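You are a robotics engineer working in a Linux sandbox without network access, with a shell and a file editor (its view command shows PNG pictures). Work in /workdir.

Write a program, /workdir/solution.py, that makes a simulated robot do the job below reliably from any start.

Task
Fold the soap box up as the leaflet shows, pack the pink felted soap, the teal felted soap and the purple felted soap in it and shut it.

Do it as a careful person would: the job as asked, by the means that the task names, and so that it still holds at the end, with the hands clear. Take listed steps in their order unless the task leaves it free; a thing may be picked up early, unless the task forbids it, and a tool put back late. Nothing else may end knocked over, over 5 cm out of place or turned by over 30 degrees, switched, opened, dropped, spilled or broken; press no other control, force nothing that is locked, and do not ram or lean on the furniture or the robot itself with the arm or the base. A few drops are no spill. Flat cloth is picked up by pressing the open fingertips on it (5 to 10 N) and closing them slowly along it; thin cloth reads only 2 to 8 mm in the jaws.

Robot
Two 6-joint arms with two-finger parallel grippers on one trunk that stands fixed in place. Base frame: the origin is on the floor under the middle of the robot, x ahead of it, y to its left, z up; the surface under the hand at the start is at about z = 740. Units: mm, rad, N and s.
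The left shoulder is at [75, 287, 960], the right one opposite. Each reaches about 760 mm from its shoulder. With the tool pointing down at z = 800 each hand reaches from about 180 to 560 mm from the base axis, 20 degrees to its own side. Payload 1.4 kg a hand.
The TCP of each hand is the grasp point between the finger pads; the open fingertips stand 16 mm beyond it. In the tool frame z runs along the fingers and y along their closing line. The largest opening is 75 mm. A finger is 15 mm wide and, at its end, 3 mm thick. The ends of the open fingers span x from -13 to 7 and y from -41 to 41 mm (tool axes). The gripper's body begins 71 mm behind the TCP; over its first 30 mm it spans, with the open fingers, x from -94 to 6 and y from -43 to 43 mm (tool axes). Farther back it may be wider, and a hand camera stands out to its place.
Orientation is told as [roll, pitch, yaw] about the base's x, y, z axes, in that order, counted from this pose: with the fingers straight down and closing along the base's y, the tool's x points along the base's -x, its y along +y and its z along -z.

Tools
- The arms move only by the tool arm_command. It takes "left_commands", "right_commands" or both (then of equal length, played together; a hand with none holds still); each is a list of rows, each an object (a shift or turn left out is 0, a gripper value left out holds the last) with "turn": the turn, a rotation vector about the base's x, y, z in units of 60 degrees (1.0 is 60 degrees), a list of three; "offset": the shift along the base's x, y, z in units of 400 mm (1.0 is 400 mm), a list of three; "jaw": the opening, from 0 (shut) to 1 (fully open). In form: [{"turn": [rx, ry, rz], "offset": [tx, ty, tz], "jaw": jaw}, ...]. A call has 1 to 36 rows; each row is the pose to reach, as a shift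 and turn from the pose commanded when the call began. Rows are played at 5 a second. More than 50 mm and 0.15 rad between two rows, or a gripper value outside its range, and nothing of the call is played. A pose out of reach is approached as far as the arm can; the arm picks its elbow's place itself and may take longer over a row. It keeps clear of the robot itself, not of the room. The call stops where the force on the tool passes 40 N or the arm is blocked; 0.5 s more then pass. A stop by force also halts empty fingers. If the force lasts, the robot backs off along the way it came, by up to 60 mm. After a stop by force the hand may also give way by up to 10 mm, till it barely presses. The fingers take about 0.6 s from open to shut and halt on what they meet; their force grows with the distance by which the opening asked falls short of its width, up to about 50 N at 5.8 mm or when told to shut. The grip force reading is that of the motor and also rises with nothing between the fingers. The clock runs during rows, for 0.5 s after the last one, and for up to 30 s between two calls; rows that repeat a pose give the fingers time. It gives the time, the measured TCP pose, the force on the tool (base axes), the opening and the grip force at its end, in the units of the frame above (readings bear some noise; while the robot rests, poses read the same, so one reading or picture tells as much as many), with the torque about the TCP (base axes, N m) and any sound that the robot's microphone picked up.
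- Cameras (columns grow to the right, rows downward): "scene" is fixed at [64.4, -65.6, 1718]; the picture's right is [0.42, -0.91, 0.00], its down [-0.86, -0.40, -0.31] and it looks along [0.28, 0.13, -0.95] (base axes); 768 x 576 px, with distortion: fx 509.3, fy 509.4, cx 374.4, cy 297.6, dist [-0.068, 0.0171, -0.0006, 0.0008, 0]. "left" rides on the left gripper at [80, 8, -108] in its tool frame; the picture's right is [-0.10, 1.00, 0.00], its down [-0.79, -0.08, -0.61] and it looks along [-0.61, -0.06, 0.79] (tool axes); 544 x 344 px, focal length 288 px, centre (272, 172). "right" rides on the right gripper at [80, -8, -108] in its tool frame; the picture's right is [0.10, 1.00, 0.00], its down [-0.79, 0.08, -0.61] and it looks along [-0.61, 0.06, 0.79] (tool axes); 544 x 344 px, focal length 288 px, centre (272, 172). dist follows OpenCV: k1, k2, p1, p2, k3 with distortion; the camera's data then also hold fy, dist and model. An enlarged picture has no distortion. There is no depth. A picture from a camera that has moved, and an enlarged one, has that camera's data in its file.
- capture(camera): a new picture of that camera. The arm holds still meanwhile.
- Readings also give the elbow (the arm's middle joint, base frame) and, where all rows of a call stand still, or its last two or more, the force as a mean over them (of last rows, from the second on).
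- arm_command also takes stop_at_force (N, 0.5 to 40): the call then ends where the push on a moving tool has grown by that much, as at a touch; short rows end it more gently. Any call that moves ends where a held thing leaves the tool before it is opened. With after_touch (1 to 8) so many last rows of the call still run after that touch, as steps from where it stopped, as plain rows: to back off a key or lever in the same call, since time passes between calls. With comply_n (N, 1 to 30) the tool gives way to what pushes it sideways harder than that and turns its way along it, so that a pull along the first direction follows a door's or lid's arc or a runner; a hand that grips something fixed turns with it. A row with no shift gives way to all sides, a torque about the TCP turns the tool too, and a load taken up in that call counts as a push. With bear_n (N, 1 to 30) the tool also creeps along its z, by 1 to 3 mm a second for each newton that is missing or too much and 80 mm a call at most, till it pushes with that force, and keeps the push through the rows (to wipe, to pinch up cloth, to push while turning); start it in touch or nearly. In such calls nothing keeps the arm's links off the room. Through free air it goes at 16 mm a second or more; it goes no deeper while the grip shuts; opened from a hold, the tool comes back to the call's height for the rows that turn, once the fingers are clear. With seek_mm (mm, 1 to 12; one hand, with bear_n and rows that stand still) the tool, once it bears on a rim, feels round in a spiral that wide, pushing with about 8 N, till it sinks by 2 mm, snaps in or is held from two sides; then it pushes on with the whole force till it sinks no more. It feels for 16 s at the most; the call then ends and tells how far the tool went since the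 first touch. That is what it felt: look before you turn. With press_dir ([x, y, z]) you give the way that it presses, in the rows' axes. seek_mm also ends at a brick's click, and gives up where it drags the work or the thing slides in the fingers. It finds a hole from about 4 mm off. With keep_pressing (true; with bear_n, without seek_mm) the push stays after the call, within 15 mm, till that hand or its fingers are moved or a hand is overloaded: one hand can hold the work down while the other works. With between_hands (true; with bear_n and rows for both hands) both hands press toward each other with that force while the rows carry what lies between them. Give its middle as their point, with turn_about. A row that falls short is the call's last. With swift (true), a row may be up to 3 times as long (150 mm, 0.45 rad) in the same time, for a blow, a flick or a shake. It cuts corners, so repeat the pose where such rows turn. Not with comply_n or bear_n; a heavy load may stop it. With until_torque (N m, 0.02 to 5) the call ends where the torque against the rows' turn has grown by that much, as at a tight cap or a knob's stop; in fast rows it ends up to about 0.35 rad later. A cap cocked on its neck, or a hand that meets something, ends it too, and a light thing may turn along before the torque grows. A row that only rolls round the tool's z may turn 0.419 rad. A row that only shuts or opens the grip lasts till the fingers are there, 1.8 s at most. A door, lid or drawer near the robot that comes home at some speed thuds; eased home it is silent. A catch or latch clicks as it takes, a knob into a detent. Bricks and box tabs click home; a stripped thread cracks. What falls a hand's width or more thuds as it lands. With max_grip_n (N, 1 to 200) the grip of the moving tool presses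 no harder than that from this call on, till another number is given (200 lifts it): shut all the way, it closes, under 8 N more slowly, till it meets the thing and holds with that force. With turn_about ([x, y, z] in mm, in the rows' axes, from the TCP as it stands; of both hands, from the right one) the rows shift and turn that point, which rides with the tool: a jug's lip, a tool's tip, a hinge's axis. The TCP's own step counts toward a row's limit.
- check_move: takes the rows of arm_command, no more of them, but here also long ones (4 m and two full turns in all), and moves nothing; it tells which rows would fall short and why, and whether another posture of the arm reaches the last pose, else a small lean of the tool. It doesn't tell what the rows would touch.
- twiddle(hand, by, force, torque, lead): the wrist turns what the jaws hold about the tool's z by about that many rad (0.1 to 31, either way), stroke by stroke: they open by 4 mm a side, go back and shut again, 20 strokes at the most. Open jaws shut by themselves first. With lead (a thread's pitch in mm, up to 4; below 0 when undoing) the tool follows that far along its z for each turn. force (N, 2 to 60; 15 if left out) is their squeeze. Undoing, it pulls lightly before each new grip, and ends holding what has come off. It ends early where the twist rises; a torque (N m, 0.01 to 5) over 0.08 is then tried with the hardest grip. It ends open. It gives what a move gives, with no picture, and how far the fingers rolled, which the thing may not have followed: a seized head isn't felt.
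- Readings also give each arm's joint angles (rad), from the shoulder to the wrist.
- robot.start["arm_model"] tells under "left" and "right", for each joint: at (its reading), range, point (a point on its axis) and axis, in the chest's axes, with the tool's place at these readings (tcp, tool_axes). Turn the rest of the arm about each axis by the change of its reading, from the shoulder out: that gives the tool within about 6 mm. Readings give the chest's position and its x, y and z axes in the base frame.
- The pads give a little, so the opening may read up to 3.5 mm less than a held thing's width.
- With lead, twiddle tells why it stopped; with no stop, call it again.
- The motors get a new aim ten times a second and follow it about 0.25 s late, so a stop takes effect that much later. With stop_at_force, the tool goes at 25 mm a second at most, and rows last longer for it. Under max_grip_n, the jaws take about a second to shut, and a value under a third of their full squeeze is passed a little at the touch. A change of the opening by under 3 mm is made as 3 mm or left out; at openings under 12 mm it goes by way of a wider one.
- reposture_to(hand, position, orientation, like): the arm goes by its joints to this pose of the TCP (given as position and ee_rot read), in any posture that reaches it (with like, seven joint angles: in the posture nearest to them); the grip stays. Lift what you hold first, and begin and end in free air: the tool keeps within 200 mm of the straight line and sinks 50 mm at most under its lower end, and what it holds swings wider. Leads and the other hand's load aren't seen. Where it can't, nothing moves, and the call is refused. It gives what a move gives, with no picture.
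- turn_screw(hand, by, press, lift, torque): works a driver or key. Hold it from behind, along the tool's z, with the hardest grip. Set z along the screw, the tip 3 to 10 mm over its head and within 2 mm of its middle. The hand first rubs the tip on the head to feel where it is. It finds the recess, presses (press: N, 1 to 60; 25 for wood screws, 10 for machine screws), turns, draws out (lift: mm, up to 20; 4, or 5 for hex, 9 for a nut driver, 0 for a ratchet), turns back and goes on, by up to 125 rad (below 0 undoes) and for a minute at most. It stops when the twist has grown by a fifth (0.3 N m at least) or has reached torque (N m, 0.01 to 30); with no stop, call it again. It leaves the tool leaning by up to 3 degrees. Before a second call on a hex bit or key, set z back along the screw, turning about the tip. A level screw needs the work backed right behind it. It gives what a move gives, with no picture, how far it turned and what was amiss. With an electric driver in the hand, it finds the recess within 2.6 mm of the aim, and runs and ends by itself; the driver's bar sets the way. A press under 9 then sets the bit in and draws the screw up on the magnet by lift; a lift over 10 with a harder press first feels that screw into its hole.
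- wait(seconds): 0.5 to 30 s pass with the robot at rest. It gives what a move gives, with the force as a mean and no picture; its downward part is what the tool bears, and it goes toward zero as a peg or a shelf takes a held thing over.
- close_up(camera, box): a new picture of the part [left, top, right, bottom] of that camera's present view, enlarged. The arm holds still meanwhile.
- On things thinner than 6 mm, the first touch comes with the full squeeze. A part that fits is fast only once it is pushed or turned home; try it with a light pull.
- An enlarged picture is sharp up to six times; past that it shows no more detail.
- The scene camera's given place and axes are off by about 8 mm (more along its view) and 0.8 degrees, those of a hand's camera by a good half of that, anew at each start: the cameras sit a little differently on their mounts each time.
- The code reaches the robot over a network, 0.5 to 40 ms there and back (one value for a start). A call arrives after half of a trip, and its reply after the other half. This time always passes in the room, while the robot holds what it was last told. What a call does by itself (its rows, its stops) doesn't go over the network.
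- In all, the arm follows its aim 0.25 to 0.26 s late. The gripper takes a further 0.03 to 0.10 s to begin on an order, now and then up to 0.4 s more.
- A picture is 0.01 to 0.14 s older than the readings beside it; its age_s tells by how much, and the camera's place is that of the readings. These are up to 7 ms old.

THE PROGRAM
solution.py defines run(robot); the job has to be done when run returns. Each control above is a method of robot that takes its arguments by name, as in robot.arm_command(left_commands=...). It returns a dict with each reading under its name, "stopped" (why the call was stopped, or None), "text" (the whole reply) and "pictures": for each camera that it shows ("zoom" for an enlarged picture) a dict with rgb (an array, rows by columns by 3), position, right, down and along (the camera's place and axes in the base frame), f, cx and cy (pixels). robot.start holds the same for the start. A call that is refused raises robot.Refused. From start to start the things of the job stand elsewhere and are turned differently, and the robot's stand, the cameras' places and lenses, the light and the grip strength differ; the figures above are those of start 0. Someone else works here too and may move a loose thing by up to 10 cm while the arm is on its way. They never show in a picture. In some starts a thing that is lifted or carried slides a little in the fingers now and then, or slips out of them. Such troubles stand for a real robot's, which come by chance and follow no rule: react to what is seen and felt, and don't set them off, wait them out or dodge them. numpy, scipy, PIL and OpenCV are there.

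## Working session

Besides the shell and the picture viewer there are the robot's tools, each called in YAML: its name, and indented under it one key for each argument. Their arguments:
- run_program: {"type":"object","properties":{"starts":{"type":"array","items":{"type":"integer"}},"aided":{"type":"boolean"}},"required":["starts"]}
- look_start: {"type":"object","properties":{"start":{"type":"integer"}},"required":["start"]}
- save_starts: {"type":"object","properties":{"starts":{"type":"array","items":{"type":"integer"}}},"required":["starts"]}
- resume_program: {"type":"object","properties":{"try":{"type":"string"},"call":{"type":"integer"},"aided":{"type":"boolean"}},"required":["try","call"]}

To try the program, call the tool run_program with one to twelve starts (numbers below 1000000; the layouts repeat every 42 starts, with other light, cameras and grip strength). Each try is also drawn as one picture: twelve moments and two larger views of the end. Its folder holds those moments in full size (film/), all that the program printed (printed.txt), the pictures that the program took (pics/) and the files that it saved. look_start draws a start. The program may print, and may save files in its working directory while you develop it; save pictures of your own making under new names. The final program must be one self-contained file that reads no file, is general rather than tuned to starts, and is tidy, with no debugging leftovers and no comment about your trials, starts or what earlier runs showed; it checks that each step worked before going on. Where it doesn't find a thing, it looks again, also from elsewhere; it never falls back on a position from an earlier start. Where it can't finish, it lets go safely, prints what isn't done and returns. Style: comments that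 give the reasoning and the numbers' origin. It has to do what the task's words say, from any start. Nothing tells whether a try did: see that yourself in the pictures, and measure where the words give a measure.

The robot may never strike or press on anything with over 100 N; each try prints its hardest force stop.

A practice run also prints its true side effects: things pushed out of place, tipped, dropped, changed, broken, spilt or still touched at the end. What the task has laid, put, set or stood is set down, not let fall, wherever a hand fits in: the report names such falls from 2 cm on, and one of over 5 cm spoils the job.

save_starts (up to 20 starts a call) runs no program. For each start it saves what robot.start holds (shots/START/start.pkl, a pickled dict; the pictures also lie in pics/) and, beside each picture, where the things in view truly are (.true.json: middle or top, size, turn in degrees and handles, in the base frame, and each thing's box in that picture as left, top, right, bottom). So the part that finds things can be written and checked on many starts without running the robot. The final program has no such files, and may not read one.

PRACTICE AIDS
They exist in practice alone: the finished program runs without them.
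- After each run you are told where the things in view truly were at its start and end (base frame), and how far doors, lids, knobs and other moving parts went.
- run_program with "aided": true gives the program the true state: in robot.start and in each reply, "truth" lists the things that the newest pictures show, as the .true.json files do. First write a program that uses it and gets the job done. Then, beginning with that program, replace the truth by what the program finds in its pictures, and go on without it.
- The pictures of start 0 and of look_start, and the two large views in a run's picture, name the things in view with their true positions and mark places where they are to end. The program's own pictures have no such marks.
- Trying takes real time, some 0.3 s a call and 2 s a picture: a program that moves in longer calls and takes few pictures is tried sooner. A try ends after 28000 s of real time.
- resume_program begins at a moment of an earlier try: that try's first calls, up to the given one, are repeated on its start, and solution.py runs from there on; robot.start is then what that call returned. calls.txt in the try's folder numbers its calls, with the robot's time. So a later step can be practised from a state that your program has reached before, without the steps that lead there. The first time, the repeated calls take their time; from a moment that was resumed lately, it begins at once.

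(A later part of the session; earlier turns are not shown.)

```bash
cd /workdir && wc -l src/* && cat cfg.json && cat src/f_fold.py
```

```text
   230 src/a_geom.py
   371 src/b_see.py
   123 src/c_find.py
   380 src/d_move.py
   183 src/e_plan.py
   547 src/f_fold.py
   269 src/g_pack.py
   120 src/h_run.py
  2223 total
{"last":0,"after":"x1.py"}


# ---------------------------------------------------------------- what all steps share

def hover(rig, hand, pose):
    """Brings one hand over its work and the other out of sight, and looks; not again if it has just done so."""
    goal = rig.goal[hand]
    if rig.fresh != hand or np.linalg.norm(goal.x - pose.x) > 25 or np.linalg.norm(rotvec(goal.R @ pose.R.T)) > 0.2:
        rig.park(OTHER[hand])
        rig.travel(hand, pose, jaw=75)
        rig.observe(hand)
        rig.fresh = hand


def draw_out(rig, hand, opening=None, back=30, up=25):
    """Opens the fingers, takes the load off the arm and draws them out."""
    rig.holding.pop(hand, None)
    if opening is not None:
        rig.grip(hand, opening)
    here = rig.pose(hand)
    rig.move(hand, here, here.withdrawn(back, up), speed=15)


def hold_down(rig, hand, way, press=18):
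    """The blank weighs less than its creases push with: the other hand has to keep it on the table."""
    box = rig.box
    rig.travel(hand, way.pose(box, up=50), jaw=0)
    rig.move(hand, way.pose(box, up=8))
    rig.settle(hand)
    rig.move(hand, way.pose(box), way.pose(box, 4), way.pose(box, press), speed=5)
    rig.holding[hand] = rig.goal[hand]


def pinch(rig, hand):
    """Shuts the fingers on the card, which then reads 2 mm thick."""
    if not 0.8 < rig.grip(hand, 0, rows=5) < 8:
        raise Mishap("the fingers have missed the card")


def between(low, high):
    return np.arange(low, high + 1, 3.0)


# ---------------------------------------------------------------- making room

def overhang(box, edge):
    """How far the base or the lid comes nearer than 15 mm to the bench's edge; fingers press there."""
    return edge + 15 - box.world([(-HALF, -HALF, 0), (-HALF, HALF, 0), (-82, 240, 0), (0, 297, 0)])[:, 0].min()


def part_way(a, b, f):
    return Box(a.xy + (b.xy - a.xy) * f, a.yaw + (b.yaw - a.yaw) * f, a.angles)


def grab(hinge, box, up=0):
    """The fingers are astride a standing side wall, their tips at half its height."""
    return hinge.tip(box, (0, 25 + up), 0, 0, 0)


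def drag(rig, target, side):
    """Pinches a side wall and draws the box along by it, 3 mm lifted."""
    def poses(hinge):
        return [grab(hinge, box, up) for box in (rig.box, target) for up in (0, 80)]

    obstacles = np.vstack([rig.fixtures, card_spheres(rig.box, side), card_spheres(target, side)])
    _, hand, hinge, _ = feasible(choose(hinges(side, HANDS, (0, -30, 30)), poses, obstacles, 44), "moving the box")
    hover(rig, hand, grab(hinge, rig.box, 90))
    box = rig.box
    rig.move(hand, grab(hinge, box, 35), jaw=44)
    rig.move(hand, grab(hinge, box))
    rig.settle(hand, 1.5)
    pinch(rig, hand)
    rig.move(hand, *(grab(hinge, part_way(box, target, f), 3) for f in np.linspace(0, 1, 5)), speed=8, rate=2)
    rig.settle(hand, 1.5)
    rig.move(hand, grab(hinge, target))
    rig.belief.put(target)
    rig.unsure[side,] = between(box.angles[side] - 6, 93)
    draw_out(rig, hand, 44, 0, 80)


def slide(rig, target):
    """Presses on the flat blank and slides it: that takes 0.37 of the press, and fingers hold on it up to 0.5."""
    def poses(way):
        pull = 3.7 * unit([*(target.xy - rig.box.xy), 0])
        return [way.pose(rig.box, up=110), way.pose(rig.box, 10, 0, pull), way.pose(target, 10, 0, pull)]

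    options = [(way.tilt / 4, hand, way) for hand in HANDS
               for way in presses([(0, 0, 1.5), (-45, 0, 1.5), (0, 215, 1.5)], (0, 14, 28), range(90, 271, 45))]
    _, hand, way, _ = feasible(choose(options, poses, np.vstack([rig.fixtures, card_spheres(rig.box)]), 0), "moving the blank")
    hover(rig, hand, poses(way)[0])
    hold_down(rig, hand, way, 10)
    rig.move(hand, *poses(way)[1:], way.pose(target, 10), speed=6)
    moved = rig.pose(hand, rig.goal[hand].at).x - way.pose(rig.box).x
    rig.belief.put(Box(rig.box.xy + moved[:2], rig.box.yaw, rig.box.angles))
    draw_out(rig, hand, back=40)


def make_room(rig, margin):
    """Moves the box to a free place where the arms have room for a step, if it is not at such a place."""
    for _ in range(2):
        box, home = rig.box, rig.home
        sides = [side for side in ("near", "far") if box.angles[side] > 60]
        best, top = None, min(margin(box, rig.fixtures), 6 - overhang(box, rig.edge))
        # Once there is a wall to take it by, the box is kept near the best place that has been found.
        strayed = sides and (home is None or np.linalg.norm(box.xy - home.xy) > 30 or abs(box.yaw - home.yaw) > 8)
        if top > 0 and not strayed:
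            return
        rig.park()
        rig.observe()
        box, room, top = rig.box, free_bench(rig.look("scene"), rig.box)[1], min(top, 0)
        least, tried = min(room(card_points(box)).min() - 4, 22), 0
        # Both arms work best on a box that lies square, a little to the left.
        places = sorted(itertools.product(range(340, 530, 15), range(20, 290, 15), range(-24, 25, 4) if sides else [box.yaw]),
                        key=lambda p: np.linalg.norm((vec(*p) - [385, 125, -4]) / [1, 2, 0.3]))
        for place in (Box(p[:2], p[2], box.angles) for p in places):
            if overhang(place, rig.edge) > 0 or room(card_points(place)).min() < 22:
                continue
            if min(room(card_points(part_way(box, place, f))).min() for f in (0.25, 0.5, 0.75)) >= least:
                tried += 1
                if (found := margin(place, rig.fixtures)) > top + 3:
                    best, top = place, found
                if top > 6 or tried > 40:
                    break
        log('room', tried, top, least, best and (best.xy, best.yaw))  #D
        if sides:
            rig.home = best or box
        if best is None or (np.linalg.norm(best.xy - box.xy) < 8 and abs(best.yaw - box.yaw) < 2):
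            return
        drag(rig, best, sides[0]) if sides else slide(rig, best)
        rig.park()
        rig.observe(mm=25)


# ---------------------------------------------------------------- folding a panel up from the table

ALONGS = (dict.fromkeys(("near", "far"), (0, -30, 30, -60, 60)) | dict.fromkeys(("near wing", "far wing"), (215, 200, 235))
          | dict.fromkeys(("top", "flap"), (0, -15, 15)))


def prise(rig, hand, hinge):
    """One fingertip presses beside the crease; the other grips the free edge, and the hand rolls it up.

    Only friction lifts the edge, so the grip has to stay near 12 N: as much as the inner tip holds
    under a press of 22 N. The jaws drag that tip toward the crease as the rising edge comes nearer.
    """
    box = rig.box
    reach = hinge.edge(box)[0]
    wide, near = reach + 22, reach + 11
    rig.move(hand, hinge.pose(box, 15, 9, -3, wide), speed=10, jaw=wide)
    rig.settle(hand)
    rig.move(hand, *(hinge.pose(box, 15, 2.5, -3, wide, press, 0.3) for press in (0, 4)), speed=4)
    rig.grip(hand, near, rows=2)
    rig.move(hand, hinge.pose(box, 9.5, 2.5, -3, near, 4, 0.3), hinge.pose(box, 9.5, 2.5, -3, near, 22, 0.3, 4), speed=5)
    rig.grip(hand, reach + 4)
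    rolls = np.arange(-1.5, hinge.roll + 0.1, 1.25)
    spare = np.select([rolls < 7, rolls < 20], [4, 0.9], -2.2)
    rig.follow(hand, [hinge.pose(box, 3 + s / 2, 2.5 + roll / 25, roll, reach + s + 2, 22, 0, 4)
                      for roll, s in zip(rolls, spare)], reach + spare)
    rig.wait(4)
    rig.move(hand, hinge.pose(box, 2, 4, 18, reach, 5), hinge.pose(box, 2, 6, 18, reach), rate=5)
    draw_out(rig, hand, reach + 13)


def stand_up(rig, hand, hinge):
    """Closes on a prised panel close to its crease, which stands it up; returns how high the tips then are."""
    box = rig.box
    opening = hinge.edge(box)[0] + 18
    rig.move(hand, hinge.pose(box, 10, 9, -5, opening), speed=10, jaw=opening)
    rig.settle(hand)
    rig.move(hand, hinge.pose(box, 9, 4, -5, opening, 2), speed=4)
    jaws = np.linspace(opening, 12, 8)[1:]
    rig.follow(hand, [hinge.pose(box, 3 + 6 * w / opening, 4 + 6 * (1 - w / opening), -5, w, 2) for w in jaws], jaws)
    pinch(rig, hand)
    return float(np.clip(hinge.felt(rig, hand)[1], 4, 40))


def bend(rig, hand, hinge, height, roll):
    """Rolls a pinched panel over its crease, holds it there and brings it back upright."""
    def at(angle, press=2.5):
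        return hinge.pose(rig.box, height * sin(angle) + 1.4 * cos(angle), height * cos(angle), angle, 2.5, press)

    rig.move(hand, *map(at, np.linspace(0, roll, 4)), speed=8)
    rig.wait(4)
    rig.move(hand, at(roll / 2, 2), at(0, 1), rate=6)


def overbend(rig, hand, hinge):
    bend(rig, hand, hinge, stand_up(rig, hand, hinge), 38)
    draw_out(rig, hand, 56)


def flatten(rig, hand, hinge, goal):
    """One fingertip stands well inside the crease; the other, rolled up above it, draws the panel in and down.

    The inner tip slips by some millimetres, so the panel gets 5 to 10 degrees less far than `goal`.
    """
    box, roll, press = rig.box, 32, 24
    inward = min(hinge.end[1] + 8, 65 - hinge.edge(box)[0])
    face = heading(goal - 90)
    narrow = (1.5 - face @ [inward, 2.65]) / (face @ heading(roll))

    def at(opening, share=1):
        return hinge.pose(box, inward, 4, roll, opening, press * share, 0, np.interp(opening, [40, 75], [4, 1]) * share)

    rig.move(hand, hinge.pose(box, inward, hinge.end[1] + 15, 4, 75), hinge.pose(box, inward, 9, 4, 75), speed=10)
    rig.settle(hand)
    rig.move(hand, *(hinge.pose(box, inward, 2.5, 4, 75, f) for f in (0, 4, press)), speed=4)
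    rig.move(hand, at(75), rate=3)
    # The jaws take steps of 3 mm and are a row ahead of the arm.
    jaws = np.r_[np.linspace(75, narrow, int((75 - narrow) / 3.05) + 1), [narrow] * 3]
    rig.follow(hand, [at(w) for w in jaws[1:]], jaws[:-1])
    rig.wait(10)
    truth(rig, f'flat {hinge.felt(rig, hand)} {hinge.felt(rig, hand, 1)}', hand)  #D
    jaws = np.linspace(narrow, 75, 10)
    rig.follow(hand, [at(w, 0.6) for w in jaws[1:]], jaws[:-1])
    rig.move(hand, hinge.pose(box, inward, 5, 15, 75), jaw=75)
    draw_out(rig, hand)




def plan_stroke(box, fixtures, name, stroke):
    def poses(hinge):
        ends = {prise: [(10, 2, -3, 64, 22, 0.3, 4), (2, 4, hinge.roll, 50, 22, 0, 4)],
                overbend: [(10, 4, -5, 64, 3), (8, 8, 38, 0, 2.5)],
                flatten: [(50, 2, 4, 75, 24), (55, 4, 32, 75, 24, 0, 1), (55, 4, 32, 24, 24, 0, 4)]}
        return [hinge.pose(box, *end) for end in ends[stroke]] + [hinge.above(box)]

    # A leaning fingertip meets the flat card's edge with its corner and rides over it.
    ways = ((0, 7, -7), (35, 27, 20)) if stroke is prise else ()
    return choose(hinges(name, HANDS, ALONGS[name], *ways), poses, np.vstack([fixtures, card_spheres(box, name)]))


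def work_panel(rig, name, stroke, *arguments):
    """Looks, makes one stroke and looks at what it has done."""
    make_room(rig, lambda box, fixtures: plan_stroke(box, fixtures, name, stroke).margin)
    _, hand, hinge, _ = feasible(plan_stroke(rig.box, rig.fixtures, name, stroke), "the " + name)
    hover(rig, hand, hinge.above(rig.box))
    angle = rig.box.angles[name]
    rig.unsure[name,] = between(angle - 3, angle + 24 if stroke is prise else 105)
    for ear in (name + " front ear", name + " back ear"):
        # The ears of a flattened wall meet the card below and are bent outward.
        if ear in PANELS and stroke is flatten:
            rig.unsure[ear,] = between(-45, 9)
    stroke(rig, hand, hinge, *arguments)
    hover(rig, hand, hinge.above(rig.box))


def prise_up(rig, name, angle):
    """Prises until the panel's edge stands high enough for a finger to get under it."""
    for _ in range(4):
        if rig.box.angles[name] < angle:
            work_panel(rig, name, prise)
    if rig.box.angles[name] < angle - 3:
        raise Mishap("the " + name + " panel does not come off the table")


def fold_upright(rig, name):
    """Makes a side wall or a wing stay at a right angle."""
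    prise_up(rig, name, 25)
    if rig.box.angles[name] < 55:
        work_panel(rig, name, overbend)
    for goal in (160, 165, 170):
        if 45 < rig.box.angles[name] < 86:
            work_panel(rig, name, flatten, goal)
    if rig.box.angles[name] < 83:
        raise Mishap("the " + name + " panel does not stay up")


def fold_sides(rig):
    """The side wall that the arms can reach where the blank lies comes first; it is then the handle to move it by."""
    def rank(side):
        return rig.box.angles[side] < 8, -min(plan_stroke(rig.box, rig.fixtures, side, prise).margin, 3)

    for side in sorted(("near", "far"), key=rank):
        fold_upright(rig, side)


# ---------------------------------------------------------------- the ears

class Sweep(Press):
    """Shut fingertips, 28 mm above the table, push an ear round at 40 mm from its crease."""

    def __init__(self, name, tilt, away, spin):
        self.far, self.back = 1 if "far" in name else -1, 1 if "back" in name else -1
        super().__init__(vec(HALF * self.far, 83.2 * self.back, 28), tilt, away, spin)

    def way(self, angle):
        return vec(-self.far * sin(angle), self.back * cos(angle), 0)

    def at(self, box, offset, force=np.zeros(3)):
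        return Pose(box.world(self.spot + offset), self.axes(box), force=box.R @ force)

    def behind(self, box, angle, force=0, clear=0):
        """A hand that leans over the ear meets its upper edge, 19 mm above the tips."""
        normal = self.way(angle + 90)
        clear += 7 + max(level(self.away) @ normal, 0) * 19 * np.tan(np.radians(self.tilt))
        return self.at(box, self.way(angle) * 40 - normal * clear, normal * force)

    def above(self, box, angle):
        return self.behind(box, angle, clear=14).shifted(EZ * 85)

    def beside_wall(self, box, along, outside):
        return self.at(box, self.way(180) * along + self.way(-90) * outside)


def plan_ear(box, fixtures, name):
    hand, start = "right" if "front" in name else "left", box.angles[name]

    def poses(sweep):
        return [sweep.above(box, min(start, 0)), sweep.behind(box, start, clear=14), sweep.behind(box, 80, 1),
                sweep.behind(box, 160, 2), sweep.beside_wall(box, 25, 30)]

    sweeps = [Sweep(name, *way) for way in itertools.product((10, 22, 34, 44), range(0, 360, 45), range(0, 360, 30))]
    # At the end the hand should lean away from the ear, and the fingers' straight edge should face it.
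    options = [(s.tilt / 10 + max(level(s.away) @ s.way(240), 0) * s.tilt / 5 + 2 - 2 * s.axes(Box((0, 0), 0))[:, 0] @ s.way(240),
                hand, s) for s in sweeps if level(s.away)[1] * SIDE[hand] < 0.1]
    return choose(options, poses, fixtures, 0, [base_holder(OTHER[hand], box, fixtures)], 50)


def fold_ear(rig, name):
    """Pushes an ear round, which opens its side wall by some degrees, and then pushes that wall back up."""
    # The front wall pushes its ears the last degrees; the back wall would jam on them.
    goal, enough = (152, 76) if "front" in name else (160, 84)
    for extra in (0, 8, 16):
        if rig.box.angles[name] > enough:
            return
        make_room(rig, lambda box, fixtures: plan_ear(box, fixtures, name).margin)
        _, hand, sweep, (holder,) = feasible(plan_ear(rig.box, rig.fixtures, name), "the " + name)
        hover(rig, hand, sweep.above(rig.box, min(rig.box.angles[name], 0)))
        box, side = rig.box, PANELS[name][0]
        start = box.angles[name]
        hold_down(rig, OTHER[hand], holder)
        rig.unsure = {(side,): between(72, 93), (name,): between(start - 3, 108)}
        rig.move(hand, sweep.above(box, start), jaw=0)
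        rig.move(hand, sweep.behind(box, start, clear=14), speed=15)
        rig.move(hand, *(sweep.behind(box, a, max(a, 0) / 130) for a in np.linspace(start, goal + extra, 14)), speed=8)
        rig.wait(6)
        truth(rig, f'swept {box.local(rig.pose(hand).x) - box.local(rig.goal[hand].x)}', hand)  #D
        rig.move(hand, *(sweep.behind(box, a) for a in (140, 110, 80, 50)), sweep.beside_wall(box, -25, 30),
                 sweep.beside_wall(box, 25, 30))
        truth(rig, 'back', hand)  #D
        # The ear's lower edge meets the base at 91 degrees and stops the wall there.
        rig.move(hand, sweep.beside_wall(box, 25, -6), sweep.beside_wall(box, 25, -6), sweep.beside_wall(box, 25, 25), speed=6)
        draw_out(rig, OTHER[hand], back=40)
        hover(rig, hand, sweep.above(rig.box, 0))
    if rig.box.angles[name] < enough - 6:
        raise Mishap("the " + name + " does not stay in")


# ---------------------------------------------------------------- the front wall

FRONT = ("front", "top", "inner")
# How the three creases may stand: prised, pinched or carried, sprung back from the slots, or locked.
FRONT_STATES = ([(0, top, 0) for top in between(0, 45)] + [(front, 25, 16) for front in between(0, 72)]
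                + [(front, *end) for front in between(39, 75) for end in ((32, 75), (55, 55))] + [(90, 90, 90)])
# The outer fingertip's height on the wall, the hand's roll outward and the opening, as the inner
# finger takes the inner wall over the top and down.
ROLL = [(30, 45, 45), (30, 30, 42), (30, 15, 39), (29, 5, 35), (25, 0, 28), (21, 0, 20), (20, 0, 13), (20, 0, 10)]


def carry_front(hinge, box, depth, count=20):
    """The pinched inner wall stays upright while it draws the front wall up."""
    return [hinge.tip(box, vec(0, CARD / 2 + depth) + WALL * heading(a) + 7 * heading(a / 2 + 45), 0, 0, 0,
                      heading(a + 90) * min(a / 10, 3)) for a in np.linspace(0, 85, count)]


def on_front(hinge, box, height, roll, opening, force=(0, 0), outside=1.4):
    """The outer fingertip is on the standing front wall, or that far outside it."""
    return hinge.tip(box, (-outside, height), -roll, opening, 1, force)


def plan_front(box, fixtures):
    def poses(hinge):
        return ([hinge.above(box), *carry_front(hinge, box, 25, 3), on_front(hinge, box, 30, 55, 46, outside=88)]
                + [on_front(hinge, box, *stage, (5, -8)) for stage in ((32, 55, 46), ROLL[2], (8, 0, 10))])

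    ridge = Partner("left", box.changed(dict.fromkeys(FRONT, 90)), fixtures, [(66, -82, 53), (-66, -82, 53)],
                    (33, 42, 22), (60, 90, 120, 30, 150), 28, slice(-1, None))
    return choose(hinges("front", ["right"], leans=(24, -24, 32, -32, 15, -15)), poses, fixtures, 50,
                  [base_holder("left", box, fixtures), ridge], 22)


def raise_front(rig, hinge):
    poses = carry_front(hinge, rig.box, max(stand_up(rig, "right", Hinge("top", 0, hinge.flip, hinge.lean)) - 8, 0))
    rig.move("right", *poses)
    rig.wait(5)
    truth(rig, 'carried', 'right')  #D
    rig.move("right", *poses[:10:-1], poses[11].pushing())
    draw_out(rig, "right", 30, 60, 0)


def roll_front(rig, hinge):
    """The outer finger pushes the wall up against the ears; the inner one comes over and closes on it."""
    box, down = rig.box, 3
    start = on_front(hinge, box, 30, 55, 46, outside=88)
    rig.travel("right", start.withdrawn(15, 15), jaw=46)
    rig.move("right", start, on_front(hinge, box, 31, 55, 46, outside=25), on_front(hinge, box, 32, 55, 46, (5, -3)), speed=8)
    for height, roll, opening in ROLL:
        for _ in range(3):
            pose = on_front(hinge, box, height, roll, opening, (6 if opening > 15 else 3, -down))
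            rig.move("right", pose, jaw=opening, rate=3, speed=6)
            # The card lifts the hand; what it lifts it with is pushed back in the next move.
            enough = down == 19 or hinge.felt(rig, "right", 1)[1] < height + 7
            down = np.clip(-rig.push("right", pose.at)[2], 3, 19)
            if enough:
                break
        truth(rig, f'roll {roll} {opening} {hinge.felt(rig, "right", 1)} {down:.0f}', 'right')  #D
    # Without the holder, a level push would slide the box away.
    here = rig.pose("right", pose.at)
    rig.move("right", here.pushing(-EZ * 5))


def lock_front(rig, ridge):
    """A press on the wall's top sets the tabs on their slots; they go in as the jaws ease."""
    draw_out(rig, "left", back=40)
    box, rig.heard = rig.box, ""
    rig.travel("left", ridge.pose(box, up=45))
    rig.move("left", ridge.pose(box, up=10))
    rig.settle("left")
    for press in (20, 28, 34):
        rig.move("left", ridge.pose(box, 2), ridge.pose(box, press), speed=4)
        truth(rig, f'ridge {press} {box.local(rig.pose("left").x)}', 'right')  #D
        for opening in (7, 12):
            rig.grip("right", opening)
            truth(rig, f'jaws {opening}', 'right')  #D
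        if "click" in rig.heard:
            break
    draw_out(rig, "left", back=40)
    draw_out(rig, "right", 30, 60, 0)


def fold_front(rig):
    for _ in range(3):
        if rig.box.angles["front"] < 15:
            prise_up(rig, "top", 23)
        make_room(rig, lambda box, fixtures: plan_front(box, fixtures).margin)
        _, hand, hinge, (holder, ridge) = feasible(plan_front(rig.box, rig.fixtures), "the front wall")
        hover(rig, hand, hinge.above(rig.box))
        if rig.box.angles["front"] > 82:
            return
        hold_down(rig, "left", holder)
        rig.unsure[FRONT] = FRONT_STATES
        if rig.box.angles["front"] < 25:
            raise_front(rig, hinge)
            rig.belief.angles |= dict(zip(FRONT, (40, 25, 16)))
        roll_front(rig, hinge)
        keep(rig, 'rolled')  #D
        rig.belief.angles |= dict.fromkeys(FRONT + ("near front ear", "far front ear", "near", "far"), 90)
        lock_front(rig, ridge)
        hover(rig, hand, hinge.above(rig.box))
        if rig.box.angles["front"] > 82:
            rig.belief.angles |= dict.fromkeys(FRONT, 90)
            return
    raise Mishap("the tabs do not stay in their slots")


# ---------------------------------------------------------------- the back wall and the lid

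LID = 163.5
BACK = ("back", "lid")


def by_flap(hinge, box, depth, back, lid, roll, force=0):
    """The fingers pinch the flap `depth` mm from its crease, with the back wall and the lid at these angles."""
    place = vec(WALL + LID, CARD / 2) + WALL * heading(back) + LID * heading(back + lid) + depth * heading(90 + roll)
    return hinge.tip(box, place, roll, 0, 0, heading(back + lid + 90) * force)


def lid_arc(hinge, box, depth, end, force, count):
    """From the table to `end`: the back wall's angle, the lid's and the hand's roll."""
    return [by_flap(hinge, box, depth, *angles, force * min(angles[0] / 20, 1))
            for angles in np.linspace((0, 0, 0), end, count)]


def plan_lift(box, fixtures, ends, bent, floor=1.5):
    """The left hand lifts the lid to the first of the `ends` that it can; the right one holds the box."""
    def poses(site):
        hinge, end = site
        return [hinge.above(box), by_flap(hinge, box, 10, 0, 0, bent), *lid_arc(hinge, box, 10, end, 1.2, 5)]

    options = [(cost + 3 * k, hand, (hinge, end)) for cost, hand, hinge in hinges("flap", ["left"])
               for k, end in enumerate(ends)]
    return choose(options, poses, fixtures, 30, [base_holder("right", box, fixtures, floor)])


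def plan_back(box, fixtures):
    return plan_lift(box, fixtures, [(90, 22, 15), (88, 10, 10), (80, 10, 10)], 0)


def fold_back(rig):
    """Carries the back wall up by the lid's flap, to crease it, and lays the lid down again for its wings."""
    prise_up(rig, "flap", 22)
    make_room(rig, lambda box, fixtures: plan_back(box, fixtures).margin)
    _, hand, (hinge, end), (holder,) = feasible(plan_back(rig.box, rig.fixtures), "the back wall")
    hover(rig, hand, hinge.above(rig.box))
    hold_down(rig, "right", holder)
    rig.unsure = {BACK: [(a, a / 2) for a in between(0, 24)], ("flap",): between(9, 84)}
    poses = lid_arc(hinge, rig.box, stand_up(rig, hand, hinge) - 1, end, 1.2, 30)
    rig.move(hand, *poses, speed=20)
    rig.wait(3)
    truth(rig, 'back up', 'scene')  #D
    if rig.opening(hand) < 0.8:
        raise Mishap("the flap has slipped from the fingers")
    rig.move(hand, *(pose.pushing(-0.3 * pose.force) for pose in poses[::-1]), speed=20)
    draw_out(rig, hand, 56)
    draw_out(rig, "right", back=40)
    hover(rig, hand, hinge.above(rig.box))


def plan_flap(box, fixtures, floor=1.5):
    # The hand rolls with the lid, so that the flap keeps its 72 degrees.
    return plan_lift(box, fixtures, [(back, back / 8, back * 9 / 8 - 18) for back in (75, 65, 55)], 40, floor)


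def lid_height(box):
    return box.point("lid", 0, 297)[2]


def fold_flap(rig, floor=1.5):
    """Bends the flap in and lifts the lid by it, so that it stays high enough for a finger to get under it.

    The flap is left at about 74 degrees: its spring against the front wall is what keeps the lid shut.
    """
    for _ in range(3):
        if lid_height(rig.box) > 28 and rig.box.angles["flap"] > 55:
            return
        prise_up(rig, "flap", 22)
        if not rig.seated:
            make_room(rig, room_to_finish)
        _, hand, (hinge, end), (holder,) = feasible(plan_flap(rig.box, rig.fixtures, floor), "the lid")
        hover(rig, hand, hinge.above(rig.box))
        hold_down(rig, "right", holder, 18 if floor < 5 else 10)
        rig.unsure = {BACK: [(a, lid) for a in between(0, 60) for lid in (a / 8, a / 2)], ("flap",): between(30, 90)}
        height = stand_up(rig, hand, hinge)
        bend(rig, hand, hinge, height, 40)
        poses = lid_arc(hinge, rig.box, height - 1, end, 0.8, 16)
        rig.move(hand, *poses, speed=20)
        rig.wait(6)
        truth(rig, 'lid up', 'scene')  #D
        rig.move(hand, *poses[:6:-1], poses[6].pushing(), speed=20)
        draw_out(rig, hand, 40, 50, 0)
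        draw_out(rig, "right", back=40)
        rig.park()
        rig.observe()
    if lid_height(rig.box) < 18:
        raise Mishap("the lid does not stay off the table")
```

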